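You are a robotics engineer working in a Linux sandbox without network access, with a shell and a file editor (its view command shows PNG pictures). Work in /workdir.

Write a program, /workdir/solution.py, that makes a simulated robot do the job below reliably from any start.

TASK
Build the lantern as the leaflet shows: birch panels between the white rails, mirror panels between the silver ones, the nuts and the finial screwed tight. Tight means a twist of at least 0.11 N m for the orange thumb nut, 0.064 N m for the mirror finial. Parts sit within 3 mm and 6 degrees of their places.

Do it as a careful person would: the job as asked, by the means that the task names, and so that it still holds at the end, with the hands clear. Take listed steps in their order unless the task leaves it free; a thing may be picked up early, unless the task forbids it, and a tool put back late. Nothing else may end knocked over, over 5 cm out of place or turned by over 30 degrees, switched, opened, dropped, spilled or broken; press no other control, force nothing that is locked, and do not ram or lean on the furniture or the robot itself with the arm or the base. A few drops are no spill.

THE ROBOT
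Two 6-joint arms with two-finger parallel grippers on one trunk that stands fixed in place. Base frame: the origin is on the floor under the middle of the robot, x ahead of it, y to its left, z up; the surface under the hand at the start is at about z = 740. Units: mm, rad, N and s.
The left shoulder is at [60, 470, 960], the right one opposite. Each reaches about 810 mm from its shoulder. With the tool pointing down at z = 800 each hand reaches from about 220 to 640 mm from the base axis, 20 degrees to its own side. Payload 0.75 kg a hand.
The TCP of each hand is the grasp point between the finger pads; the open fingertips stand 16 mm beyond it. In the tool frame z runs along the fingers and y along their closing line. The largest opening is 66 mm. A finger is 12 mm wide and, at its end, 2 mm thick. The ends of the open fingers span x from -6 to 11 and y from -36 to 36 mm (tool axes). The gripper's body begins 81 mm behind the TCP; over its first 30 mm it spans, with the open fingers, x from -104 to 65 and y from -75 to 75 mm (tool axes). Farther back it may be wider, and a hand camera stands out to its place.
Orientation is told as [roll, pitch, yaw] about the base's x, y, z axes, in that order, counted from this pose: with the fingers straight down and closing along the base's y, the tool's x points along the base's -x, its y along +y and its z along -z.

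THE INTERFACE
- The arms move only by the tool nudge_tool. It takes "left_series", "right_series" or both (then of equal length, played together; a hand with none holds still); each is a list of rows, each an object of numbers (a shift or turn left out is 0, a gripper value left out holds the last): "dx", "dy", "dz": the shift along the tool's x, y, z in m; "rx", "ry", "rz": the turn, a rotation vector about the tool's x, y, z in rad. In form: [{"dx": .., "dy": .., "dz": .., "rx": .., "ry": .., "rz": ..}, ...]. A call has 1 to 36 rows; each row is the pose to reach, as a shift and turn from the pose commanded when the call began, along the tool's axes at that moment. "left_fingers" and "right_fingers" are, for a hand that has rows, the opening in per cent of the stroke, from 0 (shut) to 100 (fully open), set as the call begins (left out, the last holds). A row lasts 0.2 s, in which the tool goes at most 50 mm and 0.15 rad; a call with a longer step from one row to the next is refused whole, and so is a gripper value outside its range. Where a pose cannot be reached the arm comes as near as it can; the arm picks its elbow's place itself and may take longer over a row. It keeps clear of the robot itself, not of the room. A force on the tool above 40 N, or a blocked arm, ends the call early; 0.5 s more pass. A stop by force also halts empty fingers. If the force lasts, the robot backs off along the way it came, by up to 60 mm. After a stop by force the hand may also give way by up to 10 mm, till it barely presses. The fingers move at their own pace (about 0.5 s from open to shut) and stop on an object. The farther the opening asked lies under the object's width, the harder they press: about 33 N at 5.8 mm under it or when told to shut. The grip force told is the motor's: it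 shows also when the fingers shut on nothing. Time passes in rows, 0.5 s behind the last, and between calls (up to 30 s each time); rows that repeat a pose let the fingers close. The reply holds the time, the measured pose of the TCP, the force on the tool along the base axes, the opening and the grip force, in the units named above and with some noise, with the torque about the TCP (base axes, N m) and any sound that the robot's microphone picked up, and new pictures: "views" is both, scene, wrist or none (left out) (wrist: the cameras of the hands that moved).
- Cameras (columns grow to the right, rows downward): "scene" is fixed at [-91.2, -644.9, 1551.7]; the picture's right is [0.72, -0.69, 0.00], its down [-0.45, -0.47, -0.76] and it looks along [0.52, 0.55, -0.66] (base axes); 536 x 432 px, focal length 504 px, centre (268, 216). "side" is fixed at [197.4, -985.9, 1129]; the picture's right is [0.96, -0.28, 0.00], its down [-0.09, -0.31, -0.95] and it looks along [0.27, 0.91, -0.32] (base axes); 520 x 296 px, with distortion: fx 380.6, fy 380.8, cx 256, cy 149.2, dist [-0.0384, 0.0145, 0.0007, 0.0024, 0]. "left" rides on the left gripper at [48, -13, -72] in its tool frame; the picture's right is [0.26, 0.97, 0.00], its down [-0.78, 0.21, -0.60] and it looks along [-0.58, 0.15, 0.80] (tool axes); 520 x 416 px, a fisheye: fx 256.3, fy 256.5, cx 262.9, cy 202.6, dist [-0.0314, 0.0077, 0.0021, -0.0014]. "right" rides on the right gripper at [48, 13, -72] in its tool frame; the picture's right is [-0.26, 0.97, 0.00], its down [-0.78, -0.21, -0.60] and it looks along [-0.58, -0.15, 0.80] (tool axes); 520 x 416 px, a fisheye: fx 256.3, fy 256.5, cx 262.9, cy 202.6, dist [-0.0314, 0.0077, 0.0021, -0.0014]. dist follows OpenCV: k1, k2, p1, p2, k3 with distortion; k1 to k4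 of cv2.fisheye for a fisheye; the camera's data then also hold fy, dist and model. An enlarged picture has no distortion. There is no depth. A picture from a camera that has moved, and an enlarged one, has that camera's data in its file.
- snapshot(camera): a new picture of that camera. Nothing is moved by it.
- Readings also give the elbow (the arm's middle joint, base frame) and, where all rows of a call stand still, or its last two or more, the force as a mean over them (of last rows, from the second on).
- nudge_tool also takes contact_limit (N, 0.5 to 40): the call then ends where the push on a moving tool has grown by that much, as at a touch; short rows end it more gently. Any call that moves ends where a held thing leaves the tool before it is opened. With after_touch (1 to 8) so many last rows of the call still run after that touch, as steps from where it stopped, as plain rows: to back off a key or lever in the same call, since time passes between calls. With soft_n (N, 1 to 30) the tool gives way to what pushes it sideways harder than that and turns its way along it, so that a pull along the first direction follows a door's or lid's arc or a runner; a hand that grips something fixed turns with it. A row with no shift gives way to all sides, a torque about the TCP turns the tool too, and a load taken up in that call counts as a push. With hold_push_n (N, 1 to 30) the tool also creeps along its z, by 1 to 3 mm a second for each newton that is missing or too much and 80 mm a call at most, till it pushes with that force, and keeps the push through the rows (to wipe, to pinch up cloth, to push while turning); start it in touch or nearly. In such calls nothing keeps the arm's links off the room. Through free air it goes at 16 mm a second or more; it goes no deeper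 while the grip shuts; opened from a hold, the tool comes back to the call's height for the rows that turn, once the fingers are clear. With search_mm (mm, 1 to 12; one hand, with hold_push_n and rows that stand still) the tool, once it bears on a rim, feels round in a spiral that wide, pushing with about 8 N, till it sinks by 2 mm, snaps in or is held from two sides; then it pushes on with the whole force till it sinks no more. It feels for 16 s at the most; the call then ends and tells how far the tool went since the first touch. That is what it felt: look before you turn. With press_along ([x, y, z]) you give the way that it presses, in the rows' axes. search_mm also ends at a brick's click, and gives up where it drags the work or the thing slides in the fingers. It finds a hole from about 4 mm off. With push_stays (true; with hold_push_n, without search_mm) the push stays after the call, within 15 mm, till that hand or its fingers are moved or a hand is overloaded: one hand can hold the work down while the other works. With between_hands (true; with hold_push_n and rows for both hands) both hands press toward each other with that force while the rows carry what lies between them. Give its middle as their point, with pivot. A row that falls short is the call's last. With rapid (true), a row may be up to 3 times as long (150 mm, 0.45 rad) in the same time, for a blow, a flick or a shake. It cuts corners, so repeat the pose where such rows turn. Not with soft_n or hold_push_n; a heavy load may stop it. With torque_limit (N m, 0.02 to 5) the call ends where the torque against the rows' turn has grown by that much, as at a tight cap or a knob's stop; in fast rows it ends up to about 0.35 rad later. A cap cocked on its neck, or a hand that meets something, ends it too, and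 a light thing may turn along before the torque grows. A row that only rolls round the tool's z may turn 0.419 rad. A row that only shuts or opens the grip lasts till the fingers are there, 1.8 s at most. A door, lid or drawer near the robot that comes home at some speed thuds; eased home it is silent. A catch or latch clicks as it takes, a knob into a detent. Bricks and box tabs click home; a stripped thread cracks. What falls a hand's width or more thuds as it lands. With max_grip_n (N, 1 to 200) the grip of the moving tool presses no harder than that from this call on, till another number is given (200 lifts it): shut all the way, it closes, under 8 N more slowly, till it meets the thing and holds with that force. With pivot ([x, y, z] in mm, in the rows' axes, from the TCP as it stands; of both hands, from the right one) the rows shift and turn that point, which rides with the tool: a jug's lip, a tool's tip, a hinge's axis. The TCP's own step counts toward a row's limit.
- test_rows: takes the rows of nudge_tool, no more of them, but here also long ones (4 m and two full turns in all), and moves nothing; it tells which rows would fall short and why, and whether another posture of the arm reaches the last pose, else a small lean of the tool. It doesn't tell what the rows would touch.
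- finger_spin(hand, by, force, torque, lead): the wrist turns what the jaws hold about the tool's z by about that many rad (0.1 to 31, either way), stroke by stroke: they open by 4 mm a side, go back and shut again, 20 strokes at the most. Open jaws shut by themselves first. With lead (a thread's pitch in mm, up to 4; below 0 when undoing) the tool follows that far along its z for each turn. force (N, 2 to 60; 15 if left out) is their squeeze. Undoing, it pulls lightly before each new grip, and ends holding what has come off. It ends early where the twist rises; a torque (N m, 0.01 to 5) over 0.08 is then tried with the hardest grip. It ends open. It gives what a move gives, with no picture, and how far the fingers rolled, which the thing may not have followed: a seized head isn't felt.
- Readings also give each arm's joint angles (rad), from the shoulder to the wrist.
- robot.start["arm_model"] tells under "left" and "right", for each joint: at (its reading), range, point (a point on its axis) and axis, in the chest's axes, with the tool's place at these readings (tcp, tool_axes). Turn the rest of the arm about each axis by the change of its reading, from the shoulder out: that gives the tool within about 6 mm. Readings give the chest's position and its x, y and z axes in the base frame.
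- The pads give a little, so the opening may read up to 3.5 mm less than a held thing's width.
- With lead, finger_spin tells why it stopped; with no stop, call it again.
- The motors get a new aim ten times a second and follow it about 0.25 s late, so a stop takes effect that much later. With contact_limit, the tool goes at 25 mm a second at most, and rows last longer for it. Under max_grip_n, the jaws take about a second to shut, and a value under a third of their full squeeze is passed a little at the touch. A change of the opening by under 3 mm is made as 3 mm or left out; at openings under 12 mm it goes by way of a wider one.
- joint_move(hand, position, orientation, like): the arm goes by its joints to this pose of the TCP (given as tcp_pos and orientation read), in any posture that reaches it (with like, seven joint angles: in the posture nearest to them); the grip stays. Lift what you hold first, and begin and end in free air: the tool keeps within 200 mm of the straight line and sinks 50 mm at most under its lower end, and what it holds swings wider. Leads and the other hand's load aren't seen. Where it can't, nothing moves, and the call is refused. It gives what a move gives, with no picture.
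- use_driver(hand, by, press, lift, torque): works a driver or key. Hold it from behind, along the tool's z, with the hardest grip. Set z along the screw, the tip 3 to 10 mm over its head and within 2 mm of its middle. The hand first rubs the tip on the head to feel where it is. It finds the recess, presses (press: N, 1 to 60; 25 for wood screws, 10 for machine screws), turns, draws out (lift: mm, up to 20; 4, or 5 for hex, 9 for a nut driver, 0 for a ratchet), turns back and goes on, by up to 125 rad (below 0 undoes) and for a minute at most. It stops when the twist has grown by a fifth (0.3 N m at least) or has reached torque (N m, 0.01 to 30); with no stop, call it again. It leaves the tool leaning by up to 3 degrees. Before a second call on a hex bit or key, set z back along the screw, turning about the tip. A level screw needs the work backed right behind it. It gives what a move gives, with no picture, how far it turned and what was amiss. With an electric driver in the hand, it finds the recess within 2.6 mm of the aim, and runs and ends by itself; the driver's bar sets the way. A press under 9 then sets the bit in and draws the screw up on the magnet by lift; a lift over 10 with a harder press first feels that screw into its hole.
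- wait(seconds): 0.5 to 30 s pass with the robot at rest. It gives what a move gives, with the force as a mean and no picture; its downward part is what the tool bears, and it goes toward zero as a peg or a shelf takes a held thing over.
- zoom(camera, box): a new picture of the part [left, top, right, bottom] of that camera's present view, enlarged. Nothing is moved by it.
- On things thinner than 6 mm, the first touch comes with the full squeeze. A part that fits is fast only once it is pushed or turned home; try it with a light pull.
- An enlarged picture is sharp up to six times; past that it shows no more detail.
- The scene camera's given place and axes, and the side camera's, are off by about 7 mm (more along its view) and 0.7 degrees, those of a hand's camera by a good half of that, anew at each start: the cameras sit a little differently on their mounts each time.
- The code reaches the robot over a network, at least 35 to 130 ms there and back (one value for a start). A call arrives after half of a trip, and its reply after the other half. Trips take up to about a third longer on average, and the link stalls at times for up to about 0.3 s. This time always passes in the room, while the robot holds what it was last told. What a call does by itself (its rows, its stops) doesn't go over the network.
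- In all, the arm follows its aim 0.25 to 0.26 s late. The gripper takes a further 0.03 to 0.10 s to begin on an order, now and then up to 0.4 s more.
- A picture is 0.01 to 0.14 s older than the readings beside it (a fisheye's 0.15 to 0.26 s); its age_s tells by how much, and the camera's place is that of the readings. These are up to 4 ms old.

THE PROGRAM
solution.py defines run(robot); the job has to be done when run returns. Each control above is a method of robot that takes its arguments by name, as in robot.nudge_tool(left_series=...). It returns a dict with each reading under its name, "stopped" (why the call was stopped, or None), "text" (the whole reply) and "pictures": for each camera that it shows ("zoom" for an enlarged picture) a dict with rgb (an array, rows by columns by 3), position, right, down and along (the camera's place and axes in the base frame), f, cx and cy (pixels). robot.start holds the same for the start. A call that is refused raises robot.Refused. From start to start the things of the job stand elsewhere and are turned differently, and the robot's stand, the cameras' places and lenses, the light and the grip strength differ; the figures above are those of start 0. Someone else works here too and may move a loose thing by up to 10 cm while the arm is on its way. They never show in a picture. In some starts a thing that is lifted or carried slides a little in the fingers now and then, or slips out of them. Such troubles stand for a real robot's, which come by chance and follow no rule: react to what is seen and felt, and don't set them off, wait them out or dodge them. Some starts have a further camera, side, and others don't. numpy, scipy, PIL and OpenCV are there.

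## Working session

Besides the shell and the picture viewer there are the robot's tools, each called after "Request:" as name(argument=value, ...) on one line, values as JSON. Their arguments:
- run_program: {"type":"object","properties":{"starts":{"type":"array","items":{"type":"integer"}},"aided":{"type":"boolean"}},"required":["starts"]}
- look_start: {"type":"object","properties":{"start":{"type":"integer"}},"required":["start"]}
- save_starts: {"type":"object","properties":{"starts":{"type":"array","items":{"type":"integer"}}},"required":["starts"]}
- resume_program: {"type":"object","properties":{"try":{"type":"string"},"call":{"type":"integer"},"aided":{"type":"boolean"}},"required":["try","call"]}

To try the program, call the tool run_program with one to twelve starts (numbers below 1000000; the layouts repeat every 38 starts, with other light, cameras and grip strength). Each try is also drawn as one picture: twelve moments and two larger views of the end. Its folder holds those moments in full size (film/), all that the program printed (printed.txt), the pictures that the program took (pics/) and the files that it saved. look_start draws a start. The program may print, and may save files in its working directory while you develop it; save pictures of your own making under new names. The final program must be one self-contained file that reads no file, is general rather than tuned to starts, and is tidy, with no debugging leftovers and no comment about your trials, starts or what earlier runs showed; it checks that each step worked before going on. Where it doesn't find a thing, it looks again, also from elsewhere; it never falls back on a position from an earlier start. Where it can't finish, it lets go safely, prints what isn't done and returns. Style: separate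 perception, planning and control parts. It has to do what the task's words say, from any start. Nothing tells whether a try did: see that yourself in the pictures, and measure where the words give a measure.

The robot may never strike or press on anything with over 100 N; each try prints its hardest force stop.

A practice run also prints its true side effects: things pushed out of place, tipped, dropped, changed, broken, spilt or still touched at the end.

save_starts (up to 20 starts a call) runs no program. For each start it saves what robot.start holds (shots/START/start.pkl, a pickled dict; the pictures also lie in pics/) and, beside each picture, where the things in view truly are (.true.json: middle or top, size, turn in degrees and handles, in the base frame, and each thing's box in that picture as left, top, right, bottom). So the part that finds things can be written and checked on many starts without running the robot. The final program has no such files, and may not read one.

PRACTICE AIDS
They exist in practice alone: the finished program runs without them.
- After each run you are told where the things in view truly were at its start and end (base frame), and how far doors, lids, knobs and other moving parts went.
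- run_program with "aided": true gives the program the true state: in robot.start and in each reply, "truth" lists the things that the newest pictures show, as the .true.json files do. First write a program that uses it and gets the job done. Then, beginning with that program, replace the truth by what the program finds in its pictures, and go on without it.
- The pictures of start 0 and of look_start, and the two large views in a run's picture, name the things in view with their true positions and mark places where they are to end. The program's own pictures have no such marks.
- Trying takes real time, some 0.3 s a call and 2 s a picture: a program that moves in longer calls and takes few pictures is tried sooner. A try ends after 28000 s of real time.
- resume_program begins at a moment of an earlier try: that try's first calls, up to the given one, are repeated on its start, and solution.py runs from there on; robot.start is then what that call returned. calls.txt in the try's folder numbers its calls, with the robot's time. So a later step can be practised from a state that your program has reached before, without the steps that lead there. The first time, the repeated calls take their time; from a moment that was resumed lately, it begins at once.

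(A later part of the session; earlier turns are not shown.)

```bash
cd /workdir; cat src/d_kit.py
```

```text
# ======================================================================
# Models: the kit
#
# A part's axes have their origin in the middle of its underside. The base's
# are the world's: side k faces k * 60 degrees, and rod k stands 30 degrees
# further on. The even rods are the long, threaded ones.
# ======================================================================

SCALE = 1.008
PLATE_RADIUS, PLATE_TOP = 83. * SCALE, 14.
RAILS = np.array([(49.59, 53.37), (58.52, 62.32)]) * SCALE
SLOT = RAILS.mean()
RAIL_HALF, RAIL_TOP = 20.97 * SCALE, 14 + 11.5 * SCALE
RING, RING_TOP = np.array([21.98, 25.9]) * SCALE, 14 + 8.73 * SCALE
ROD_CIRCLE, ROD_RADIUS = 64.61 * SCALE, 3.
ROD_TOPS = (14 + 111.2 * SCALE, 14 + 50.46 * SCALE) * 3
RODS = corners(6, ROD_CIRCLE, 0., 30 * DEG)


class Model:
    """A thing's shape: convex bodies, lasting edges, and upright cylinders whose outlines show."""

    def __init__(self, hulls, edges, cylinders=()):
        self.solids = Solids.of(hulls) if hulls else None
        self.skin = np.vstack([surface(h) for h in hulls]) if hulls else None
        self.lasting, self.cylinders = np.vstack(edges), cylinders

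    def edges(self, eye):
        return np.vstack([self.lasting] + [flanks(eye, **cylinder) for cylinder in self.cylinders])


class Assembly:
    """Things at their poses, as one model."""

    def __init__(self, things):
        self.things, self.solids = things, Solids.join([thing.solids for thing in things])

    def edges(self, eye):
        return np.vstack([moved(thing.kind.edges(apply(inverse(thing.pose), eye)), thing.pose)
                          for thing in self.things])


def rail_hulls(side):
    return [apply(turn_z(side * 60 * DEG), box(rail, (-RAIL_HALF, RAIL_HALF), (PLATE_TOP, RAIL_TOP)))
            for rail in RAILS]


def rod_outline(rod, low=PLATE_TOP + 12, high=None):
    return dict(radius=ROD_RADIUS, low=low, high=high or ROD_TOPS[rod] - 2, centre=RODS[rod, :2], step=6.)


def base_model(rods):
    hulls = [prism(6, PLATE_RADIUS, 0, PLATE_TOP, 30 * DEG), prism(12, RING[1], PLATE_TOP, RING_TOP)]
    edges = [circle(-RING[0], RING_TOP, 1, 36), circle(RING[1], RING_TOP, 1, 36),
             polygon(corners(6, PLATE_RADIUS, PLATE_TOP, 30 * DEG), step=6.)]
    for side in range(6):
        hulls += rail_hulls(side)
        for near, far in RAILS:
            top = np.array([(near, -RAIL_HALF), (far, -RAIL_HALF), (far, RAIL_HALF), (near, RAIL_HALF)])
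            edges.append(moved(polygon(np.c_[top, [RAIL_TOP] * 4], 1, 5.), turn_z(side * 60 * DEG)))
        if rods:
            hulls.append(prism(6, ROD_RADIUS, PLATE_TOP, ROD_TOPS[side]) + RODS[side])
    return Model(hulls, edges, [rod_outline(rod) for rod in range(6) if rods])


BASE, BARE_BASE = base_model(rods=True), base_model(rods=False)

Grasp = namedtuple("Grasp", "tool width cost")
# A thread: its pitch, the degrees from where it catches to its seat, the twist that it needs, the grip for that.
Thread = namedtuple("Thread", "pitch turn twist grip")


class Kind(Model):
    """A kind of part: its shape, the turns about its axis that leave it alike, and how to hold it.

    Its first edges, and the others at their height, are its outline as it stands. A part that may
    topple has the `length` of its body. Unless it is alike at both ends, it has a `top_mark`:
    points where it looks lighter in red than at the same points of the other end.
    """

    def __init__(self, name, shape, folds, grasps, length=None, top_mark=None, thread=None):
        super().__init__(*shape)
        self.name, self.folds, self.length, self.top_mark, self.thread = name, folds, length, top_mark, thread
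        self.grasps = sorted(grasps, key=lambda grasp: grasp.cost)
        self.height, self.radius = self.skin[:, 2].max(), np.hypot(*self.skin[:, :2].T).max()
        self.turns = [turn_z(2 * np.pi * k / (folds or 24)) for k in range(folds or 24)]
        self.middle, self.span = np.array([0, 0, self.height / 2]), np.hypot(self.radius, self.height / 2)
        self.outline = self.lasting[self.lasting[:, 2] == self.lasting[0, 2]]
        self.lying_turns = [np.eye(4), turn_z(np.pi)] if length else self.turns
        if length:
            self.end_for_end = shift(z=length) @ turn_y(np.pi)
            if top_mark is None:
                self.lying_turns += [self.end_for_end @ turn for turn in self.lying_turns]

    def resting(self, turn):
        """The pose in which the part, turned some way, has its middle over the origin and touches z = 0."""
        return shift(*-apply(turn, self.middle)[:2], -apply(turn, self.solids.points)[:, 2].min()) @ turn


def grasps_at(point, width, azimuths=(0,), tilts=range(0, 71, 10), floor=1.5, cost=0.):
    """Grasps with the pads at a point, or as much higher as keeps the fingertips over a floor."""
    for azimuth, tilt, roll in itertools.product(azimuths, tilts, (0, 180)):
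        tool = shift(*point) @ lean(azimuth * DEG, tilt * DEG, roll * DEG) @ shift(*-PAD)
        lift = max(0., floor - apply(tool, FINGER.points)[:, 2].min())
        yield Grasp(shift(z=lift) @ tool, width, cost + min(5., abs(tilt - 15) / 30 + (tilt / 55) ** 4) + roll / 150)


def lying_grasps(z, width, depth, tilts=(85, 100, 115), cost=0.):
    """Grasps for a part that lies on its side, with the fingertips `depth` beyond its axis."""
    for grasp in grasps_at((0, 0, z), width, tilts=tilts, floor=-np.inf, cost=cost):
        yield grasp._replace(tool=shift(x=depth - apply(grasp.tool, FINGER.points)[:, 0].max()) @ grasp.tool)


def rectangle(x, y, z):
    return np.array([(-x, -y, z), (x, -y, z), (x, y, z), (-x, y, z)], float)


def uprights(points, low, high, step):
    return [line((x, y, low), (x, y, high), (x, y, 0), 0, step) for x, y, _ in points]


def candle_kind():
    radius, top = 22., 52.4
    shape = ([prism(24, radius, 0, top), prism(6, 5.5, top, 74)],
             [circle(radius, top, 0, 36), circle(radius, 0, 0, 36)], [dict(radius=radius, low=2, high=top - 2)])
    grasps = [grasp for z, cost in ((28, 0.), (35, 0.3), (41, 1.3), (45, 2.5))
              for grasp in grasps_at((0, 0, z), 2 * radius, cost=cost)]
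    grasps += lying_grasps(26, 2 * radius, 12.)
    return Kind("candle", shape, 0, grasps, top, box((0,), (-1, 0, 1), (61, 64, 67)))


def post_kind():
    radius, top = 8., 94.5
    shape = ([prism(16, radius, 0, top)], [circle(radius, top, 1), circle(-3.2, top, 1, 16), circle(radius, 0)],
             [dict(radius=radius, low=2, high=top - 2)])
    grasps = [*grasps_at((0, 0, 70), 2 * radius), *grasps_at((0, 0, 82), 2 * radius, cost=0.8),
              *lying_grasps(45, 2 * radius, 6.5), *lying_grasps(20, 2 * radius, 6.5, cost=0.5)]
    return Kind("post", shape, 0, grasps, top)


def panel_kind(name, top_mark=None):
    """A panel is held by its faces, the nearer its corner the less gladly; lying flat, by its edges."""
    thick, half, top = 2.45, 22.9, 93.
    edges = [polygon(rectangle(thick, half, top), 1), polygon(rectangle(thick, half, 0))]
    edges += uprights(rectangle(thick, half, 0), 0, top, 4.)
    spots = ((0, 75, 0., range(0, 41, 10)), (0, 82, 0.6, range(0, 51, 10)), (12, 82, 1.2, range(0, 51, 10)),
             (0, 89, 2., range(40, 66, 5)), (12, 89, 2.5, range(40, 66, 5)),
             (0, 92, 4., (60, 65, 70)), (-6, 92, 4., (60, 65, 70)), (-11, 93, 4.5, (55, 60, 65)),
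             (-15, 94, 5.5, (55, 60, 65)))
    grasps = [grasp for way in (1, -1) for along, z, cost, tilts in spots
              for grasp in grasps_at((0, way * along, z), 2 * thick, (90 * way,), tilts, cost=cost)]
    for z, cost in ((62, 0.), (76, 0.7), (46, 0.7), (25, 1.2)):
        grasps += lying_grasps(z, 2 * half, thick + 1.5, (55, 65, 75, 90, 110), cost)
    shape = [box((-thick, thick), (-half, half), (0, top))], edges
    return Kind(name, shape, 2, grasps, top, top_mark)


def frame_kind():
    top = 8.2
    outer, inner = corners(6, 83.2, 0, 30 * DEG), corners(6, 43.9, 0, 30 * DEG)
    hulls = [np.vstack([ring[[k - 1, k]] + [0, 0, z] for ring in (outer, inner) for z in (0, top)]) for k in range(6)]
    edges = [polygon(ring + [0, 0, z], step=5., hole=ring is inner) for ring in (outer, inner) for z in (top, 0)]
    edges += [moved(circle(-3.8, top, 0, 12), shift(*rod)) for rod in RODS[::2]]
    grasps = [grasp for side in (0, 60) for grasp in
              grasps_at(apply(turn_z(side * DEG), (55, 0, 0)), 34., (side + 90, side - 90), range(0, 51, 10), 1.2)]
    return Kind("frame", (hulls, edges), 3, grasps)


def roof_kind():
    eaves, ridge = corners(6, 52.1, 8.5, 30 * DEG), corners(6, 13.9, 28.6, 30 * DEG)
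    knob, knob_top = 11.8, 39.8
    hulls = [np.vstack([eaves, eaves - [0, 0, 3], ridge]), prism(6, 43., 0, 5.5, 30 * DEG),
             prism(16, knob, 28.6, knob_top), prism(6, 3., knob_top, 48.5)]
    edges = [polygon(eaves, step=5.), circle(knob, knob_top)]
    edges += [line(low, high, np.cross((0, 0, 1), low), 0, 5.) for low, high in zip(eaves, ridge)]
    return Kind("roof", (hulls, edges, [dict(radius=knob, low=30, high=39)]), 6,
                grasps_at((0, 0, 0), 2 * knob, (0, 15, 30, 45), floor=30.))


def nut_kind():
    radius, top = 10.75, 14.5
    shape = ([np.vstack([prism(24, radius, 0, top), corners(12, 4.5, 20.5)])],
             [circle(radius, top, 0, 36), circle(radius, 0, 0, 36)],
             [dict(radius=radius, low=1, high=top - 1, step=2.)])
    grasps = grasps_at((0, 0, 0), 21., tilts=(0, 10, 20, 30, 35, 40, 45, 50, 60, 70), floor=2.)
    grasps = [*grasps, *lying_grasps(7, 21., 8.)]
    return Kind("nut", shape, 0, grasps, top, box((0,), (-2, 0, 2), (18, 19)), Thread(1., 2130, 0.11, FULL_GRIP))


def finial_kind():
    half, top = 12.2, 23.
    edges = [polygon(rectangle(half, half, top), step=2.), polygon(rectangle(12, 12, 0), step=6.)]
    edges += uprights(rectangle(12, 12, 0), 0, top, 3.)
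    shape = [box((-half, half), (-half, half), (0, top))], edges
    return Kind("finial", shape, 4, grasps_at((0, 0, 9), 24., floor=3.), thread=Thread(0.8, 2130, 0.064, 8.))


CANDLE, POST, FRAME, ROOF, NUT, FINIAL = (make() for make in
                                          (candle_kind, post_kind, frame_kind, roof_kind, nut_kind, finial_kind))
BIRCH, MIRROR = panel_kind("birch panel", box((-1, 1), range(-20, 21, 5), (91,))), panel_kind("mirror panel")
PANELS = (BIRCH, MIRROR)
HOLDER_TOP = 10.5
HOLDER = Model([box((-10, 10), (-23, 23), (0, HOLDER_TOP))], [polygon(rectangle(10, 23, HOLDER_TOP))])
PEG = Model([prism(8, 4.5, 0, 21)], [circle(4.5, 21)])
# What keeps a part upright on the mat, and stays there.
STANDS = {POST: PEG, BIRCH: HOLDER, MIRROR: HOLDER}
KIT = {CANDLE: 1, POST: 6, BIRCH: 3, MIRROR: 3, FRAME: 1, NUT: 3, ROOF: 1, FINIAL: 1}

FLOOR = 15.8
POST_TOP = FLOOR + 94.8
FRAME_TOP = POST_TOP + 8.5
ROOF_FOOT = FRAME_TOP - 5.5
KNOB_TOP, STUD_TOP = ROOF_FOOT + 39.8, ROOF_FOOT + 48.5

# A place for a part: its pose there, the turns that do as well, and the way out as steps aside (along
# the part's x) and up. If something takes the part in, `mouth` is the height of the part's underside
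# where the two first meet. `skews` are the angles by which a hand may stand askew there, and `slacks`
# the poses, each with a cost, from which the part slides home by itself. `on` is the kind of part that
# carries the place, if that isn't the base, and `cost` what it costs to leave a part there for a while.
Place = namedtuple("Place", "kind pose turns way mouth skews slacks on cost",
                   defaults=[None, (0.,), [(np.eye(4), 0.)], None, 2.])
SLOT_SLACKS = [(shift(z=rise) @ turn_z(yaw * DEG) @ turn_y(-inward * DEG), rise / 3 + inward + 1.5 * abs(yaw))
               for rise, inward, yaw in ((0, 0, 0), (3, 0, 0), (6, 0, 0), (5, 1.5, 0), (6, 3, 0), (7, 4, 0),
                                         (7, 4, 1), (7, 4, -1), (7, 5, 0))]
SLOT_WAY = [(0, RAIL_TOP - FLOOR + 10), (15, RAIL_TOP - FLOOR + 10), (15, POST_TOP - FLOOR + 16)]


def seat(kind, pose, mouth, over=24., on=None):
    return Place(kind, pose, kind.turns, [(0, mouth - pose[2, 3] + over)], mouth, on=on)


def slot(kind, side):
    """A panel comes down beside the two posts and then goes in between them."""
    pose = turn_z(side * 60 * DEG) @ shift(SLOT, 0, FLOOR)
    return Place(kind, pose, kind.turns, SLOT_WAY, RAIL_TOP, slacks=SLOT_SLACKS)


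def leaflet(white_sides):
    """The leaflet's steps in their order, each a list of places."""
    return [[seat(CANDLE, shift(z=FLOOR), RING_TOP, over=55.)],
            [seat(POST, shift(*RODS[rod, :2], FLOOR), ROD_TOPS[rod]) for rod in range(6)],
            [slot(BIRCH, side) for side in range(6) if side in white_sides],
            [slot(MIRROR, side) for side in range(6) if side not in white_sides],
            [seat(FRAME, shift(z=POST_TOP), ROD_TOPS[0])],
            [seat(NUT, shift(*RODS[rod, :2], FRAME_TOP), ROD_TOPS[rod]) for rod in (0, 2, 4)],
            [seat(ROOF, shift(z=ROOF_FOOT), FRAME_TOP, over=32., on=FRAME)],
            [seat(FINIAL, shift(z=KNOB_TOP), STUD_TOP, on=ROOF)]]
```

```bash
cd /workdir; sed -n '/^ 61[0-9] \|^ 62[0-9] \|^ 63[0-9] \|^ 64[0-9] \|^ 65[0-9] \|^ 66[0-9] \|^ 67[0-5] /p' runs/021_start169/log.txt | cut -c1-200; echo; cat tmp/q1.py
```

```text
 611  808.3 aim right [ 0.89  0.   -6.95] 12.72
 612  809.1 aim right [-0.03  0.    0.09] 12.25
 614  811.4 gripped 19.80 [ 0.31  0.51 -1.36  0.71 -1.35 -0.64] 32.50
 616  819.5 travel right 10 3.97 True
 616  819.5 watch [np.float64(1.8), np.float64(1.5), np.float64(1.4), np.float64(1.4), np.float64(1.3), np.float64(1.1), np.float64(1.1), np.float64(0.9)] 1.45
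 617  821.4 travel left 3 19.31 True
 619  822.4 anchor left 0.63 536 [ 0.75 -1.14  0.86 -0.05  0.08  0.22]
 620  822.4 anchor right 0.66 445 [-0.85 -0.27  1.4  -0.05 -0.12 -0.19]
 620  822.4 held nut 0.89 71 [ 1.67  0.44 -3.54] [0.88 1.57 0.01] [0.35 0.21 0.13]
 621  824.3 aim right [ 0.6   0.   -1.51] 12.51
 622  825.1 aim right [-1.19  0.   -0.09] 13.79
 623  825.8 aim right [-0.35  0.    0.24] 12.73
 624  826.6 aim right [ 0.    0.   -0.49] 12.92
 625  828.2 PECK nut (0, 0) [-0.57  0.44 -1.3 ] [0.17 0.87 0.45]
 627  831.9 PULL 1.92
 628  832.7 PULL 3.06
 630  836.3 anchor left 0.70 527 [ 0.75 -0.61  0.93 -0.02  0.06  0.31]
 631  836.3 anchor right 0.65 364 [-0.9  -0.27  1.17 -0.01 -0.08 -0.13]
 631  836.3 held nut 0.79 71 [0.48 0.22 0.17] [ 0.07 -1.37  0.04] [0.37 0.22 0.17]
 632  837.9 aim right [ 0.84  0.   -1.43] 11.46
 633  838.6 aim right [1.67 0.   0.97] 12.11
 634  839.4 aim right [ 0.36  0.   -0.21] 13.65
 635  840.4 aim right [-1.9   0.   -0.53] 9.08
 636  841.2 aim right [-1.96  0.   -0.27] 9.41
 637  841.9 aim right [ 2.34  0.   -0.27] 9.44
 638  842.7 aim right [ 2.15  0.   -0.25] 9.56
 639  843.5 aim right [-0.61  0.   -0.27] 9.67
 641  845.6 PECK nut (0, 0) [ 0.12  0.77 -0.53] [-0.24  1.31  0.77]
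 643  849.5 PULL 0.15
 644  850.5 PULL 0.86
 645  851.4 PULL 8.41
 647  855.0 anchor left 0.56 538 [-1.11 -0.21  1.12 -0.19  0.01 -0.15]
 648  855.0 anchor right 0.49 329 [ 1.08  0.66  1.55 -0.01 -0.19 -0.04]
 648  855.0 held nut 0.97 69 [-0.22 -1.15 -1.78] [ 0.25 -0.16 -0.14] [0.35 0.21 0.14]
 649  856.4 aim right [2.18 0.   0.26] 8.01
 650  857.2 aim right [0.15 0.   0.4 ] 7.86
 651  858.6 PECK nut (-1.5, 0) [-1.41 -0.37 -3.96] [-0.16  0.97  0.26]
 653  860.1 anchor left 0.64 553 [ 0.1  -0.81  0.68 -0.01  0.07 -0.11]
 654  860.1 anchor right 0.56 388 [ 0.05 -0.23  1.32 -0.03 -0.12  0.01]
 654  860.1 held nut 0.82 67 [2.37 0.34 2.18] [ 0.17 -2.35  0.11] [0.36 0.25 0.14]
 655  861.5 aim right [ 0.08  0.   -2.33] 13.20
 656  862.3 aim right [-0.36  0.   -0.99] 12.88
 657  863.2 aim right [1.01 0.   0.54] 14.01
 658  864.0 aim right [1.17 0.   0.67] 9.51
 659  864.9 aim right [ 0.89  0.   -1.62] 11.97
 660  865.7 aim right [-0.29  0.    0.32] 12.38
 661  867.3 PECK nut (1.3, 0) [ 1.42  0.68 -1.48] [ 0.59  1.69 -0.08]
 663  871.0 PULL 6.34
 665  874.6 anchor left 0.61 551 [ 0.31 -0.58  0.51 -0.12  0.01  0.31]
 666  874.6 anchor right 0.60 384 [ 0.02  0.39  0.85 -0.   -0.07 -0.08]
 666  874.6 held nut 0.87 68 [ 0.13 -0.21 -0.23] [-0.39 -1.07  0.  ] [0.3  0.2  0.14]
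 667  876.0 aim right [ 1.25  0.   -0.39] 9.73
 668  876.8 aim right [ 1.05  0.   -0.8 ] 11.22
 669  877.6 aim right [ 0.03  0.   -0.06] 12.71
 670  879.2 PECK nut (-0.7, 1.3) [-0.38  0.37 -1.41] [0.18 1.53 0.23]
 672  882.9 PULL 0.13
 673  883.6 PULL 0.11
 674  884.4 PULL 0.14
 675  888.0 back [-0.04  0.73  1.71]

import sys,pickle,numpy as np
np.set_printoptions(precision=3,suppress=True,linewidth=200)
run,lo,hi,side=sys.argv[1],int(sys.argv[2]),int(sys.argv[3]),sys.argv[4]
f=open(run+'/calls.pkl','rb')
while f.peek(1):
    i,n,a,r=pickle.load(f)
    if lo<=i<=hi and side+'_force' in r and n not in('zoom','snapshot'):
        print(i,n[:5],[k[0] for k in a if k.endswith('series')],len(a.get(side+'_series',[])),'%.1f'%r['t'],np.array(r[side+'_tcp_pos']),np.delete(r[side+'_joint angles'],2),np.array(r[side+'_force']),r[side+'_gripper_width'])
```

```bash
cd /workdir; sed -n '/^ 83[0-9] \|^ 84[0-9] \|^ 85[0-9] \|^ 86[0-3] /p' runs/021_start169/log.txt | cut -c1-200; python3 tmp/q1.py runs/021_start169 843 853 right 2>&1 | head -30;  python3 tmp/q1.py runs/021_start169 843 853 left 2>&1 | head -30
```

```text
 831 1309.7 travel right 10 12.82 True
 831 1309.7 watch [np.float64(2.0), np.float64(1.7), np.float64(1.6), np.float64(1.3), np.float64(1.0), np.float64(0.8), np.float64(0.4), np.float64(0.2)] 1.73
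 832 1311.9 travel left 3 7.11 True
 834 1312.8 anchor left 0.75 704 [-0.15 -0.57  0.43 -0.05  0.04  0.04]
 835 1312.8 anchor right 0.55 318 [-0.87 -1.12 -0.53 -0.08  0.04 -0.05]
 835 1312.8 held nut 0.78 58 [ 0.44  1.   -0.19] [ 1.1  -0.29 -0.  ] [0.21 0.2  0.27]
 836 1314.8 aim right [2.48 0.   0.02] 11.54
 837 1315.5 aim right [-1.33  0.   -0.37] 11.90
 838 1316.4 aim right [-1.59  0.   -1.03] 13.12
 839 1317.2 aim right [ 1.21  0.   -0.81] 14.80
 840 1317.9 aim right [1.28 0.   0.02] 10.60
 841 1318.7 aim right [ 0.47  0.   -0.41] 11.84
 842 1319.5 aim right [ 0.34  0.   -0.51] 12.03
 843 1320.3 aim right [ 0.28  0.   -0.66] 12.97
 845 1322.6 PECK nut (0, 0) [-0.85 -0.21 -0.9 ] [-0.27  1.94  0.25]
 847 1326.2 PULL 0.48
 848 1326.9 PULL 0.95
 849 1327.7 PULL 3.33
 851 1331.3 anchor left 0.51 689 [-1.48 -2.79  1.33 -0.09  0.07  0.84]
 852 1331.3 anchor right 0.59 304 [ 0.07 -0.31 -0.04  0.02 -0.    0.01]
 852 1331.3 held nut 0.85 53 [-0.18 -0.45 -1.54] [-0.39  0.96 -0.02] [0.19 0.18 0.26]
 853 1332.8 aim right [ 1.47  0.   -1.17] 1.14
 854 1333.5 aim right [ 1.7   0.   -1.41] 3.71
 855 1334.5 aim right [-0.49  0.   -0.92] 9.14
 856 1335.3 aim right [-1.11  0.   -0.93] 9.52
 857 1336.1 aim right [-0.26  0.   -0.53] 13.79
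 858 1336.8 aim right [-3.96  0.   -0.16] 11.52
 859 1337.6 aim right [-7.61  0.   -1.08] 11.08
 860 1338.4 aim right [ 6.93  0.   -0.67] 13.84
 862 1340.7 PECK nut (0, 0) [ 1.98 -1.41  7.76] [ 0.67  2.08 -0.5 ]
843 nudge ['r'] 1 1320.3 [385.3   3.5 910.3] [ 0.977  0.74   0.942 -0.026  1.309  0.084] [-1.7 -2.3 -2. ] 19.4
844 nudge ['r'] 1 1321.0 [385.4   3.6 910.6] [ 0.977  0.74   0.942 -0.026  1.309  0.084] [-1.5 -0.4 -2.1] 19.4
845 nudge ['r'] 5 1322.6 [384.6   2.6 896.4] [ 0.977  0.768  0.935 -0.026  1.316  0.082] [-6.4 -8.8  2.2] 19.4
846 nudge ['r'] 10 1325.2 [384.8   1.6 896.1] [ 1.021  0.855  0.778 -0.154  1.473  1.183] [ -8.8 -13.8   2.4] 19.4
847 nudge ['r'] 2 1326.2 [384.8   1.1 896.5] [ 1.021  0.855  0.775 -0.154  1.48   1.185] [ 1.4  2.  -9.5] 19.4
848 nudge ['r'] 1 1326.9 [385.4   0.2 897.1] [ 1.018  0.855  0.775 -0.15   1.482  1.185] [  2.9   2.1 -11. ] 19.4
849 nudge ['r'] 1 1327.7 [386.7  -0.2 899.4] [ 1.014  0.855  0.766 -0.148  1.489  1.182] [ 9.8 16.  -6.4] 19.4
850 nudge ['r'] 15 1331.3 [387.    0.4 899.6] [ 0.972  0.745  0.969 -0.024  1.285  0.086] [ 7.   8.8 -9.1] 19.4
853 nudge ['r'] 2 1332.8 [386.2  -1.6 899.3] [ 0.969  0.723  1.012 -0.017  1.248  0.068] [12.1 17.2 -7.2] 19.4
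843 nudge ['r'] 0 1320.3 [426.4 120.2 962.6] [ 0.452  0.485  1.459  0.941  1.29  -1.904] [ 0.1 -0.1  1. ] 65.9
844 nudge ['r'] 0 1321.0 [426.1 120.1 962.4] [ 0.452  0.485  1.459  0.941  1.29  -1.904] [0.  0.1 0.8] 65.9
845 nudge ['r'] 0 1322.6 [426.1 120.2 962.2] [ 0.45   0.487  1.459  0.941  1.29  -1.904] [-0.4  0.1  1.4] 65.9
846 nudge ['r'] 0 1325.2 [426.2 120.1 961.7] [ 0.45   0.487  1.461  0.942  1.29  -1.904] [0.7 0.6 1.1] 65.9
847 nudge ['r'] 0 1326.2 [426.2 120.2 961.5] [ 0.45   0.487  1.461  0.942  1.29  -1.904] [-0.5 -0.7  2.3] 65.9
848 nudge ['r'] 0 1326.9 [426.2 120.2 961.4] [ 0.45   0.487  1.461  0.942  1.29  -1.904] [-0.4  0.3  2.4] 65.9
849 nudge ['r'] 0 1327.7 [426.2 120.2 961.3] [ 0.45   0.487  1.461  0.942  1.29  -1.904] [-0.4  0.5  1.9] 65.9
850 nudge ['r'] 0 1331.3 [426.1 120.6 961.1] [ 0.45   0.487  1.461  0.942  1.29  -1.906] [-0.8 -0.5  0.7] 65.9
853 nudge ['r'] 0 1332.8 [426.1 120.7 960.9] [ 0.45   0.487  1.463  0.942  1.29  -1.906] [-0.3 -0.1  0.8] 65.9
```

```bash
cd /workdir; awk '$1>=586 && $1<=700' runs/021_start152/log.txt | grep -E "stroke|twist|TROUBLE|placed|PULL|PLAN" | cut -c1-150 | tail -75; grep -h PLAN runs/021_start152/log.txt | grep nut
```

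```text
 594  808.9 stroke 130 1810 19.80 0.10 [-1.15 -0.94  1.98]
 596  815.7 stroke 130 1680 19.80 0.06 [-1.05 -1.1   0.79]
 598  822.5 stroke 130 1550 20.20 0.09 [-0.89 -1.27  0.93]
 600  829.1 stroke 130 1420 20.20 0.08 [-0.81 -1.28  2.15]
 602  835.9 stroke 130 1290 20.20 0.07 [-0.67 -1.29  1.52]
 604  842.6 stroke 130 1160 20.20 0.07 [-0.79 -1.51  0.91]
 606  849.4 stroke 130 1030 20.20 0.07 [-0.83 -1.15  2.02]
 608  856.1 stroke 130 900 19.80 0.06 [-0.88 -1.59  1.55]
 610  862.8 stroke 130 770 19.50 0.06 [-0.78 -1.6   2.38]
 612  869.5 stroke 130 640 19.50 0.08 [-0.5  -0.61  1.84]
 614  876.3 stroke 130 510 19.50 0.06 [-0.47 -1.3   1.88]
 616  883.0 stroke 130 380 19.80 0.07 [-0.54 -1.28  1.62]
 618  889.8 stroke 130 250 19.80 0.11 [-0.74 -1.23  2.23]
 620  896.6 stroke 130 120 20.20 0.05 [-1.15 -0.71  1.29]
 622  903.1 stroke 120 0 20.20 0.15 [-0.72 -0.25  1.78]
 626  913.2 stroke 30 -30 19.50 0.32 [0.58 0.34 1.29]
 626  913.2 twist 0.20 0.12
 628  918.1 stroke 30 -60 19.50 0.14 [0.43 0.4  0.93]
 628  918.1 twist 0.02 0.12
 630  922.9 stroke 30 -90 19.80 0.22 [-0.32  0.09  1.  ]
 630  922.9 twist 0.10 0.12
 632  927.8 stroke 30 -120 19.80 0.20 [-0.7   0.3   0.65]
 632  927.8 twist 0.08 0.12
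 634  932.7 stroke 30 -150 19.80 0.15 [-0.72  0.26  0.3 ]
 634  932.7 twist 0.03 0.12
 636  937.6 stroke 30 -180 19.80 0.18 [-0.24  0.12  0.9 ]
 636  937.6 twist 0.06 0.12
 638  942.5 stroke 30 -210 19.80 0.21 [-0.59  0.18  1.38]
 638  942.5 twist 0.08 0.12
 640  947.4 stroke 30 -240 19.80 0.12 [-0.35  0.31  0.95]
 640  947.4 twist 0.00 0.12
 642  952.3 stroke 30 -270 19.80 0.22 [-0.07  0.24  0.63]
 642  952.3 twist 0.09 0.12
 644  957.3 stroke 30 -300 19.80 0.18 [0.12 0.39 1.11]
 644  957.3 twist 0.05 0.12
 646  962.2 stroke 30 -330 19.80 0.22 [-0.63  0.44  0.66]
 646  962.2 twist 0.09 0.12
 648  967.1 stroke 30 -360 19.80 0.15 [-0.38  0.34  1.39]
 648  967.1 twist 0.03 0.12
 650  972.0 stroke 30 -390 19.80 0.18 [-0.74  0.26  0.08]
 650  972.0 twist 0.06 0.12
 652  977.0 stroke 30 -420 19.80 0.18 [-0.48  0.25  0.95]
 652  977.0 twist 0.06 0.12
 654  982.1 stroke 30 -450 19.80 0.16 [-1.33  0.18 -1.96]
 654  982.1 twist 0.03 0.12
 656  987.2 stroke 30 -480 19.80 0.23 [-0.72  0.35  0.53]
 656  987.2 twist 0.11 0.12
 658  992.1 stroke 30 -510 19.80 0.20 [-0.54  0.55 -0.4 ]
 658  992.1 twist 0.07 0.12
 660  997.2 stroke 30 -540 20.20 0.22 [-1.08  0.43  0.28]
 660  997.2 twist 0.10 0.12
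 660  997.2 TROUBLE the nut doesn't get tight
 666 1001.2 placed nut 0.82 127 [-1.13  0.83  1.47 -0.36  1.02 -0.  ] [0.26 0.14 0.12]
 671 1012.4 stroke 30 -30 20.20 0.21 [-0.74 -0.28  0.34]
 671 1012.4 twist 0.07 0.14
 673 1017.3 stroke 30 -60 20.20 0.21 [-0.77 -0.49 -0.32]
 673 1017.3 twist 0.08 0.14
 675 1022.3 stroke 30 -90 20.20 0.20 [-0.59  0.15  0.98]
 675 1022.3 twist 0.07 0.14
 677 1027.3 stroke 30 -120 20.20 0.23 [-0.54 -0.02  0.13]
 677 1027.3 twist 0.09 0.14
 679 1032.4 stroke 30 -150 20.20 0.17 [-1.24 -0.14  0.62]
 679 1032.4 twist 0.04 0.14
 681 1037.3 stroke 30 -180 20.20 0.22 [-0.48  0.05  0.97]
 681 1037.3 twist 0.09 0.14
 683 1042.4 stroke 30 -210 20.20 0.23 [-0.47  0.55  0.41]
 683 1042.4 twist 0.09 0.14
 685 1047.6 stroke 30 -240 20.20 0.26 [-0.47  0.13  1.74]
 685 1047.6 twist 0.12 0.14
 687 1052.5 stroke 30 -270 20.20 0.17 [-0.3   0.2   1.38]
 687 1052.5 twist 0.03 0.14
 689 1057.6 stroke 30 -300 20.20 0.26 [-0.13  0.12  0.86]
 689 1057.6 twist 0.12 0.14
 696 1063.0 placed nut 0.84 126 [-1.39  0.88  1.17 -0.02 -0.81  0.  ] [0.18 0.12 0.12]
 696 1063.0 PLAN nut right 3.52 30.00 True [ 56.4   32.56 119.1 ] 90.00 30.00 8.40
 567  757.2 PLAN nut right 2.65 20.00 True [ -0.   -65.13 119.1 ] 130.00 70.00 7.94
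 696 1063.0 PLAN nut right 3.52 30.00 True [ 56.4   32.56 119.1 ] 90.00 30.00 8.40
 789 1276.2 PLAN nut right 1.73 10.00 True [-56.4   32.56 119.1 ] 300.00 150.00 7.30
```

```bash
cd /workdir; for r in runs/021_* runs/020_* runs/019_*; do echo "== $r"; awk '/PLAN nut/{if(n)print s; n=1; s=$5" tilt "$7" sweep "$(NF-2)" : "} /stroke/{left=$5} /twist/{s=s" "left":"$4} /PLAN roof/{if(n)print s; n=0} END{if(n)print s}' $r/log.txt | cut -c1-330; done
```

```text
== runs/021_start1147
left tilt 30.00 sweep 150.00 :  -30:0.05 -60:0.10 -90:-0.01 -120:-0.03 -150:0.00 -180:-0.03 -210:-0.05 -240:-0.00 -270:-0.03 -300:-0.03 -330:-0.01 -360:0.01 -390:-0.01 -420:0.02 -450:0.03 -480:0.01 -510:0.09 -540:0.03 -30:0.11 -60:0.11 -90:0.10 -120:0.05 -150:0.10 -180:0.07 -210:0.07 -240:0.08 -270:0.08 -300:0.06 -330:0.06 -360:
right tilt 10.00 sweep 0.00 : 
left tilt 20.00 sweep 300.00 : 
left tilt 10.00 sweep 300.00 :  -30:0.04 -60:0.29 -90:0.22
== runs/021_start1150
right tilt 35.00 sweep 50.00 : 
right tilt 35.00 sweep 50.00 :  -30:0.22 -60:0.07 -90:0.13
== runs/021_start117
== runs/021_start129
right tilt 45.00 sweep 80.00 :  -30:0.02 -60:0.14 -90:0.15
right tilt 10.00 sweep 0.00 : 
left tilt 30.00 sweep 180.00 :  -30:0.13 -60:0.12
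right tilt 20.00 sweep 120.00 :  -30:0.24 -60:0.17
== runs/021_start132
right tilt 40.00 sweep 70.00 : 
right tilt 40.00 sweep 70.00 :  -30:0.23 -60:0.32
right tilt 45.00 sweep 60.00 :  -30:0.16 -60:0.36
right tilt 20.00 sweep 130.00 :  -30:0.10 -60:0.19 -90:0.21
== runs/021_start152
right tilt 20.00 sweep 130.00 :  -30:0.20 -60:0.02 -90:0.10 -120:0.08 -150:0.03 -180:0.06 -210:0.08 -240:0.00 -270:0.09 -300:0.05 -330:0.09 -360:0.03 -390:0.06 -420:0.06 -450:0.03 -480:0.11 -510:0.07 -540:0.10 -30:0.07 -60:0.08 -90:0.07 -120:0.09 -150:0.04 -180:0.09 -210:0.09 -240:0.12 -270:0.03 -300:0.12
right tilt 30.00 sweep 90.00 :  -30:0.02 -60:0.23 -90:0.34
right tilt 10.00 sweep 300.00 :  -30:0.08 -60:0.22 -90:0.24
== runs/021_start156
left tilt 30.00 sweep 140.00 :  -30:0.01 -60:0.26 -90:0.18
right tilt 10.00 sweep 0.00 : 
left tilt 20.00 sweep 300.00 :  -30:0.20 -60:0.37
right tilt 20.00 sweep 110.00 :  -30:0.32 -60:0.30
== runs/021_start168
right tilt 30.00 sweep 100.00 : 
right tilt 30.00 sweep 100.00 :  -30:0.15 -60:0.29
right tilt 40.00 sweep 80.00 :  -30:0.37 -60:0.43
right tilt 10.00 sweep 220.00 :  -30:0.33 -60:0.40
== runs/021_start169
right tilt 35.00 sweep 110.00 :  -30:0.18 -60:0.32
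right tilt 45.00 sweep 90.00 :  -30:0.11 -60:0.28 -90:0.32
right tilt 10.00 sweep 190.00 : 
right tilt 40.00 sweep 70.00 : 
right tilt 10.00 sweep 0.00 : 
right tilt 40.00 sweep 70.00 : 
== runs/021_start171
left tilt 35.00 sweep 100.00 :  -30:0.02 -60:0.17 -90:0.16
right tilt 10.00 sweep 0.00 : 
left tilt 20.00 sweep 240.00 :  -30:0.11 -60:0.41 -90:0.39
right tilt 35.00 sweep 100.00 :  -30:-0.01 -60:0.21 -90:0.23
== runs/021_start392
== runs/021_start52
right tilt 20.00 sweep 110.00 :  -30:0.11 -60:0.12
right tilt 30.00 sweep 100.00 :  -30:0.14 -60:0.47
right tilt 10.00 sweep 300.00 :  -30:0.22 -60:0.41
== runs/020_start115
right tilt 0.00 sweep 119.1 : 
right tilt 0.00 sweep 119.1 : 
right tilt 0.00 sweep 119.1 :  -30:0.12 -60:0.38
right tilt 20.00 sweep 119.1 :  -30:0.14 -60:0.34
right tilt 10.00 sweep 119.1 :  -30:0.17 -60:0.38
== runs/020_start119
right tilt 45.00 sweep 119.1 :  -30:0.25 -60:0.22
right tilt 10.00 sweep 0. : 
left tilt 20.00 sweep 119.1 :  -30:0.09 -60:0.11 -90:0.08 -120:0.14 -150:0.07 -180:0.15
right tilt 30.00 sweep 119.1 :  -30:0.26 -60:0.17
== runs/020_start122
right tilt 10.00 sweep 119.1 :  -30:0.08 -60:0.33 -90:0.39
right tilt 20.00 sweep 119.1 :  -30:0.24 -60:0.09 -90:0.20
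right tilt 10.00 sweep 119.1 :  -30:0.15 -60:0.30
== runs/020_start128
right tilt 20.00 sweep 119.1 :  -30:0.21 -60:0.28
right tilt 30.00 sweep 119.1 :  -30:0.26 -60:0.15
right tilt 10.00 sweep 119.1 :  -30:0.09 -60:0.28 -90:0.18
== runs/020_start129
== runs/020_start132
right tilt 40.00 sweep 119.1 :  -30:0.05 -60:0.30 -90:-0.02 -120:0.14
right tilt 45.00 sweep 119.1 : 
left tilt 30.00 sweep 119.1 :  -120:self._nudge(twists,
== runs/020_start383
left tilt 20.00 sweep 119.1 : 
left tilt 30.00 sweep 119.1 :  -30:0.12 -60:0.26
left tilt 30.00 sweep 119.1 :  -30:0.09 -60:0.33 -90:0.30
right tilt 35.00 sweep 119.1 : 
right tilt 35.00 sweep 119.1 : 
left tilt 10.00 sweep 119.1 : 
left tilt 10.00 sweep 119.1 : 
left tilt 10.00 sweep 119.1 : 
left tilt 10.00 sweep 119.1 : 
== runs/020_start769
right tilt 30.00 sweep 119.1 : 
right tilt 30.00 sweep 119.1 : 
right tilt 30.00 sweep 119.1 : 
right tilt 30.00 sweep 119.1 : 
right tilt 30.00 sweep 119.1 : 
right tilt 30.00 sweep 119.1 : 
right tilt 30.00 sweep 119.1 : 
right tilt 30.00 sweep 119.1 : 
right tilt 30.00 sweep 119.1 :  -30:0.23 -60:0.11 -90:0.16
right tilt 10.00 sweep 119.1 : 
right tilt 10.00 sweep 119.1 : 
right tilt 10.00 sweep 119.1 : 
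right tilt 10.00 sweep 119.1 : 
right tilt 10.00 sweep 119.1 : 
right tilt 10.00 sweep 119.1 : 
== runs/019_start115
== runs/019_start117
left tilt 20.00 sweep 119.1 :  -30:0.22 -60:0.17
left tilt 30.00 sweep 119.1 :  -30:0.03 -60:0.24 -90:0.26
right tilt 35.00 sweep 119.1 :  -30:0.07 -60:0.11 -90:0.19
== runs/019_start119
right tilt 45.00 sweep 119.1 :  -30:0.28 -60:0.16
right tilt 10.00 sweep 0. : 
left tilt 20.00 sweep 119.1 :  -30:0.20 -60:0.27
right tilt 30.00 sweep 119.1 :  -30:0.15 -60:0.15
== runs/019_start120
right tilt 40.00 sweep 119.1 :  -30:0.12 -60:0.20
right tilt 35.00 sweep 119.1 :  -30:0.26 -60:0.33
right tilt 10.00 sweep 119.1 :  -30:0.15 -60:0.40
== runs/019_start121
left tilt 30.00 sweep 119.1 :  -30:0.03 -60:0.31 -90:0.33
right tilt 10.00 sweep 0. : 
left tilt 10.00 sweep 119.1 :  -30:0.14 -60:0.30
right tilt 20.00 sweep 119.1 :  -30:0.15 -60:0.22
== runs/019_start122
== runs/019_start125
left tilt 35.00 sweep 119.1 :  -30:0.17 -60:0.26
right tilt 10.00 sweep 0. : 
left tilt 10.00 sweep 119.1 :  -30:0.03 -60:0.18 -90:0.07 -120:0.06 -150:0.12
right tilt 30.00 sweep 119.1 :  -30:0.06 -60:-0.01 -90:0.09 -120:0.11 -150:0.11 -180:0.12 -210:0.11
== runs/019_start128
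right tilt 20.00 sweep 119.1 :  -30:0.15 -60:0.24
right tilt 30.00 sweep 119.1 :  -30:0.19 -60:0.25
right tilt 10.00 sweep 119.1 :  -30:0.18 -60:0.33
== runs/019_start129
== runs/019_start392
right tilt [-264.43 sweep 0. : 
right tilt [-363.44 sweep 0. : 
right tilt [-158.45 sweep 65.21 : 
right tilt [-157.79 sweep 64.84 :  :self._nudge(twists,
== runs/019_start47
right tilt [-264.29 sweep 0. : 
right tilt [-98.09 sweep 0. : 
right tilt [-67.28 sweep 0. : 
left tilt [-67.47 sweep 0. :  :self._nudge(twists,
== runs/019_start52
right tilt [-270.82 sweep 0. : 
left tilt [ sweep 0. : 
left tilt [ sweep 0. : 
left tilt [ sweep 0. :  :self._nudge(twists,
```

```bash
cd /workdir; for r in runs/021_* runs/020_* runs/019_*; do echo "== $r" $(grep -E "placed (nut|frame)" $r/log.txt | sed 's/\[/ /g; s/\]/ /g' | awk '{printf "%s:%s(%s) ", $4, $9, $5}'); done; ls runs/021_start152 | grep -v "^cp"; cat runs/021_start152/printed.txt
```

```text
== runs/021_start1147 frame:9.72(0.33) frame:-0.14(0.82) nut:-0.02(0.88) nut:0.09(0.91) nut:0.22(0.95) nut:1.57(0.82)
== runs/021_start1150 frame:-1.41(0.38) nut:1.23(0.78)
== runs/021_start117
== runs/021_start129 frame:-0.09(0.78) nut:0.1(0.83) nut:0.49(0.84) nut:0.51(0.77) nut:0.47(0.86)
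== runs/021_start132 frame:-0.15(0.79) nut:0.3(0.79) nut:0.41(0.78) nut:0.08(0.78)
== runs/021_start152 frame:0.34(0.78) nut:1.47(0.82) nut:1.17(0.84) nut:0.25(0.84) nut:0.16(0.68)
== runs/021_start156 frame:0.05(0.80) nut:0.43(0.76) nut:-0.81(0.89) nut:0.6(0.89) nut:0.33(0.84)
== runs/021_start168 frame:0.13(0.86) nut:0.81(0.79) nut:1.36(0.88) nut:0.64(0.90)
== runs/021_start169 frame:-0.84(0.85) nut:0.01(0.83) nut:-0.44(0.83) nut:-1.35(0.85) nut:0.04(0.80)
== runs/021_start171 frame:-0.11(0.82) nut:0.48(0.90) nut:-1.04(0.71) nut:-0.44(0.83) nut:0.52(0.86)
== runs/021_start392
== runs/021_start52 frame:-0.16(0.76) nut:0.56(0.81) nut:0.06(0.89) nut:0.07(0.77)
== runs/020_start115 frame:-0.12(0.79) nut:0.11(0.73) nut:1.09(0.72) nut:-0.26(0.70)
== runs/020_start119 frame:-0.25(0.74) nut:0.4(0.78) nut:-0.99(0.79) nut:0.51(0.83) nut:-0.01(0.70)
== runs/020_start122 frame:-0.19(0.83) nut:0.35(0.90) nut:0.12(0.89) nut:0.22(0.78)
== runs/020_start128 frame:-0.7(0.76) nut:0.14(0.87) nut:-0.1(0.80) nut:-0.58(0.77)
== runs/020_start129
== runs/020_start132 frame:0.02(0.83) nut:-0.03(0.84) nut:6.85(0.45)
== runs/020_start383 frame:-0.26(0.78) nut:0.13(0.84) nut:-0.52(0.89)
== runs/020_start769 frame:-0.12(0.83) nut:0.6(0.94)
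== runs/019_start115
== runs/019_start117 frame:-0.35(0.73) nut:0.5(0.67) nut:0.08(0.88) nut:-0.28(0.66)
== runs/019_start119 frame:-0.28(0.74) nut:0.25(0.85) nut:-1.42(0.71) nut:0.64(0.82) nut:0.1(0.71)
== runs/019_start120 frame:0.09(0.81) nut:0.63(0.88) nut:0.41(0.84) nut:0.23(0.82)
== runs/019_start121 frame:-0.34(0.73) nut:0.1(0.72) nut:-0.88(0.92) nut:0.43(0.72) nut:-0.06(0.72)
== runs/019_start122
== runs/019_start125 frame:-0.41(0.78) nut:0.42(0.72) nut:-0.38(0.89) nut:0.58(0.87) nut:-0.81(0.62)
== runs/019_start128 frame:-0.74(0.80) nut:0.11(0.69) nut:0.22(0.76) nut:-0.65(0.64)
== runs/019_start129
== runs/019_start392 nut:0.46(0.92) nut:-0.16(0.81)
== runs/019_start47 nut:-0.26(0.86) nut:-0.63(0.43) nut:-0.16(0.47) nut:0.38(0.91)
== runs/019_start52 nut:0.51(0.89) nut:-1.41(0.90) nut:-1.54(0.84) nut:-0.7(0.86)
calls.pkl
calls.txt
film
film.png
keep.pkl
log.txt
pics
printed.txt
solution.py
The lantern is built.
```

```bash
cd /workdir; awk '$1>=751 && $1<=900' runs/021_start1147/log.txt | grep -E "stroke|twist|TROUBLE|placed|PULL|PLAN" | cut -c1-150 | sed -n '1,110p'
```

```text
 753 1192.6 PULL 0.28
 754 1193.5 PULL 0.41
 755 1194.3 PULL 0.98
 756 1196.2 stroke 150 2050 19.50 0.17 [-0.57 -0.86  0.87]
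 758 1204.2 stroke 150 1900 20.20 0.11 [-0.01 -0.52  0.54]
 760 1212.4 stroke 150 1750 20.20 -0.02 [-0.37 -0.58  0.74]
 762 1220.4 stroke 150 1600 19.50 0.16 [-0.05 -0.35  0.87]
 764 1228.3 stroke 150 1450 20.20 0.13 [-0.27 -0.52  1.25]
 766 1236.4 stroke 150 1300 20.20 0.16 [-0.43 -0.37  0.41]
 768 1244.3 stroke 150 1150 19.50 0.13 [-0.23 -0.64  0.95]
 770 1252.2 stroke 150 1000 20.30 0.13 [-0.58 -0.64  0.93]
 772 1260.3 stroke 150 850 20.20 0.15 [-0.68 -0.39  0.77]
 774 1268.1 stroke 150 700 19.50 0.15 [-0.18 -0.54  0.24]
 776 1276.0 stroke 150 550 20.30 0.15 [-0.43 -0.58  0.43]
 778 1284.0 stroke 150 400 20.20 0.13 [-0.79 -0.34  0.14]
 780 1291.9 stroke 150 250 19.50 0.15 [-1.58 -0.63  0.8 ]
 782 1299.7 stroke 150 100 20.20 0.19 [ 0.23 -0.53  1.07]
 784 1306.8 stroke 100 0 20.20 0.04 [ 0.05 -0.04 -0.15]
 788 1317.4 stroke 30 -30 19.50 0.20 [0.28 0.23 0.4 ]
 788 1317.4 twist 0.05 0.15
 790 1322.5 stroke 30 -60 19.50 0.25 [ 0.57 -0.04  0.61]
 790 1322.5 twist 0.10 0.15
 792 1327.6 stroke 30 -90 19.80 0.15 [ 0.58 -0.52  0.98]
 792 1327.6 twist -0.01 0.15
 794 1332.7 stroke 30 -120 19.80 0.13 [ 0.57 -0.35  0.19]
 794 1332.7 twist -0.03 0.15
 796 1337.6 stroke 30 -150 20.00 0.15 [ 0.55 -0.71  0.6 ]
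 796 1337.6 twist 0.00 0.15
 798 1342.7 stroke 30 -180 20.00 0.12 [ 0.84 -0.79  0.22]
 798 1342.7 twist -0.03 0.15
 800 1347.8 stroke 30 -210 20.00 0.10 [ 0.8  -0.68  0.39]
 800 1347.8 twist -0.05 0.15
 802 1353.0 stroke 30 -240 20.00 0.15 [ 0.89 -0.79  0.33]
 802 1353.0 twist -0.00 0.15
 804 1358.2 stroke 30 -270 20.00 0.12 [ 0.82 -1.05  0.45]
 804 1358.2 twist -0.03 0.15
 806 1363.3 stroke 30 -300 20.20 0.12 [ 0.95 -1.61  0.16]
 806 1363.3 twist -0.03 0.15
 808 1368.5 stroke 30 -330 20.20 0.15 [ 0.68 -1.35 -0.09]
 808 1368.5 twist -0.01 0.15
 810 1373.7 stroke 30 -360 20.20 0.16 [ 0.64 -1.07  0.13]
 810 1373.7 twist 0.01 0.15
 812 1378.8 stroke 30 -390 20.20 0.14 [ 0.5  -0.86 -0.21]
 812 1378.8 twist -0.01 0.15
 814 1384.1 stroke 30 -420 20.20 0.18 [ 0.74 -2.95 -0.73]
 814 1384.1 twist 0.02 0.15
 816 1389.2 stroke 30 -450 20.20 0.18 [ 0.39 -3.05 -0.38]
 816 1389.2 twist 0.03 0.15
 818 1394.4 stroke 30 -480 20.30 0.16 [-1.06 -1.82  0.22]
 818 1394.4 twist 0.01 0.15
 820 1399.5 stroke 30 -510 20.30 0.24 [-1.28 -1.69  0.33]
 820 1399.5 twist 0.09 0.15
 822 1404.6 stroke 30 -540 20.30 0.19 [-1.51 -2.07 -0.2 ]
 822 1404.6 twist 0.03 0.15
 822 1404.6 TROUBLE the nut doesn't get tight
 828 1409.4 placed nut 0.88 129 [-0.57 -0.73 -0.02  0.21  0.63 -0.  ] [0.15 0.22 0.17]
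 833 1421.1 stroke 30 -30 20.30 0.24 [-0.28 -2.58 -1.91]
 833 1421.1 twist 0.11 0.13
 835 1426.2 stroke 30 -60 20.30 0.23 [-0.44 -2.13 -0.38]
 835 1426.2 twist 0.11 0.13
 837 1431.3 stroke 30 -90 20.30 0.23 [-0.77 -1.81  0.09]
 837 1431.3 twist 0.10 0.13
 839 1436.4 stroke 30 -120 20.30 0.18 [-0.66 -2.08  1.07]
 839 1436.4 twist 0.05 0.13
 841 1441.5 stroke 30 -150 20.30 0.23 [-0.37 -2.3   0.55]
 841 1441.5 twist 0.10 0.13
 843 1446.6 stroke 30 -180 20.30 0.20 [-0.83 -1.89  0.11]
 843 1446.6 twist 0.07 0.13
 845 1451.8 stroke 30 -210 20.30 0.20 [-0.53 -2.59  0.5 ]
 845 1451.8 twist 0.07 0.13
 847 1457.1 stroke 30 -240 20.30 0.21 [-0.66 -2.43 -0.16]
 847 1457.1 twist 0.08 0.13
 849 1462.5 stroke 30 -270 20.30 0.21 [-0.87 -1.98  0.35]
 849 1462.5 twist 0.08 0.13
 851 1467.7 stroke 30 -300 20.30 0.19 [ 0.12 -3.87  0.72]
 851 1467.7 twist 0.06 0.13
 853 1472.8 stroke 30 -330 20.30 0.19 [-0.25 -2.87  0.52]
 853 1472.8 twist 0.06 0.13
 855 1478.0 stroke 30 -360 20.30 0.21 [-0.38 -2.86  1.79]
 855 1478.0 twist 0.08 0.13
 857 1483.2 stroke 30 -390 20.30 0.18 [-0.33 -2.97  1.72]
 857 1483.2 twist 0.05 0.13
 859 1488.3 stroke 30 -420 20.30 0.24 [-0.37 -2.62  1.27]
 859 1488.3 twist 0.11 0.13
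 861 1493.6 stroke 30 -450 20.30 0.23 [ 0.25 -3.62  1.88]
 861 1493.6 twist 0.10 0.13
 863 1498.7 stroke 30 -480 20.30 0.23 [-0.52 -2.52  0.58]
 863 1498.7 twist 0.10 0.13
 865 1503.8 stroke 30 -510 20.30 0.21 [-0.33 -3.27  1.61]
 865 1503.8 twist 0.08 0.13
 867 1508.9 stroke 30 -540 20.30 0.17 [-0.03 -3.89  1.59]
 867 1508.9 twist 0.04 0.13
 867 1508.9 TROUBLE the nut doesn't get tight
 873 1513.6 placed nut 0.91 128 [-0.36 -0.36  0.09  0.17  0.57 -0.  ] [0.14 0.2  0.16]
 878 1525.8 stroke 30 -30 20.30 0.14 [ 0.65 -3.16  1.55]
 878 1525.8 twist 0.03 0.11
 880 1530.9 stroke 30 -60 20.30 0.15 [ 0.99 -3.53  1.87]
 880 1530.9 twist 0.04 0.11
 882 1536.0 stroke 30 -90 20.30 0.17 [ 0.58 -3.07  1.31]
 882 1536.0 twist 0.06 0.11
 884 1541.3 stroke 30 -120 20.30 0.22 [ 0.69 -3.06  0.98]
 884 1541.3 twist 0.11 0.11
 886 1546.2 stroke 30 -150 20.30 0.14 [ 0.11 -2.41  1.02]
 886 1546.2 twist 0.03 0.11
 888 1551.4 stroke 30 -180 20.30 0.18 [ 0.22 -2.54  0.56]
 888 1551.4 twist 0.07 0.11
 890 1556.6 stroke 30 -210 20.30 0.18 [ 0.47 -2.67  1.56]
 890 1556.6 twist 0.08 0.11
 892 1561.7 stroke 30 -240 20.30 0.19 [ 0.51 -2.76  1.28]
 892 1561.7 twist 0.08 0.11
```

```bash
cd /workdir; grep -n "torque_limit" -r dev/*.py src_v*/ 2>/dev/null | cut -c1-220; ls -d runs/015* runs/016*; for r in runs/015* runs/016*; do echo == $r; grep -iE "TEXT.*(torque|twist)" $r/log.txt | cut -c1-260 | head -12; done
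```

```text
dev/e11.py:62:        opts = dict(torque_limit=0.13) if tight < 1 else {}
runs/015_start0
runs/015_start114
runs/015_start38
runs/015_start76
runs/016_start0
runs/016_start40
runs/016_start43
runs/016_start56
runs/016_start77
== runs/015_start0
== runs/015_start114
== runs/015_start38
== runs/015_start76
 153  362.2 TEXT nudge_tool stopped in row 10 (right hand): the torque grew by the amount asked; the commanded pose is now the measured one stopped in row 10 (right hand): the torque grew by the amount asked; the commanded pose is now the measured one
== runs/016_start0
== runs/016_start40
== runs/016_start43
== runs/016_start56
== runs/016_start77
```

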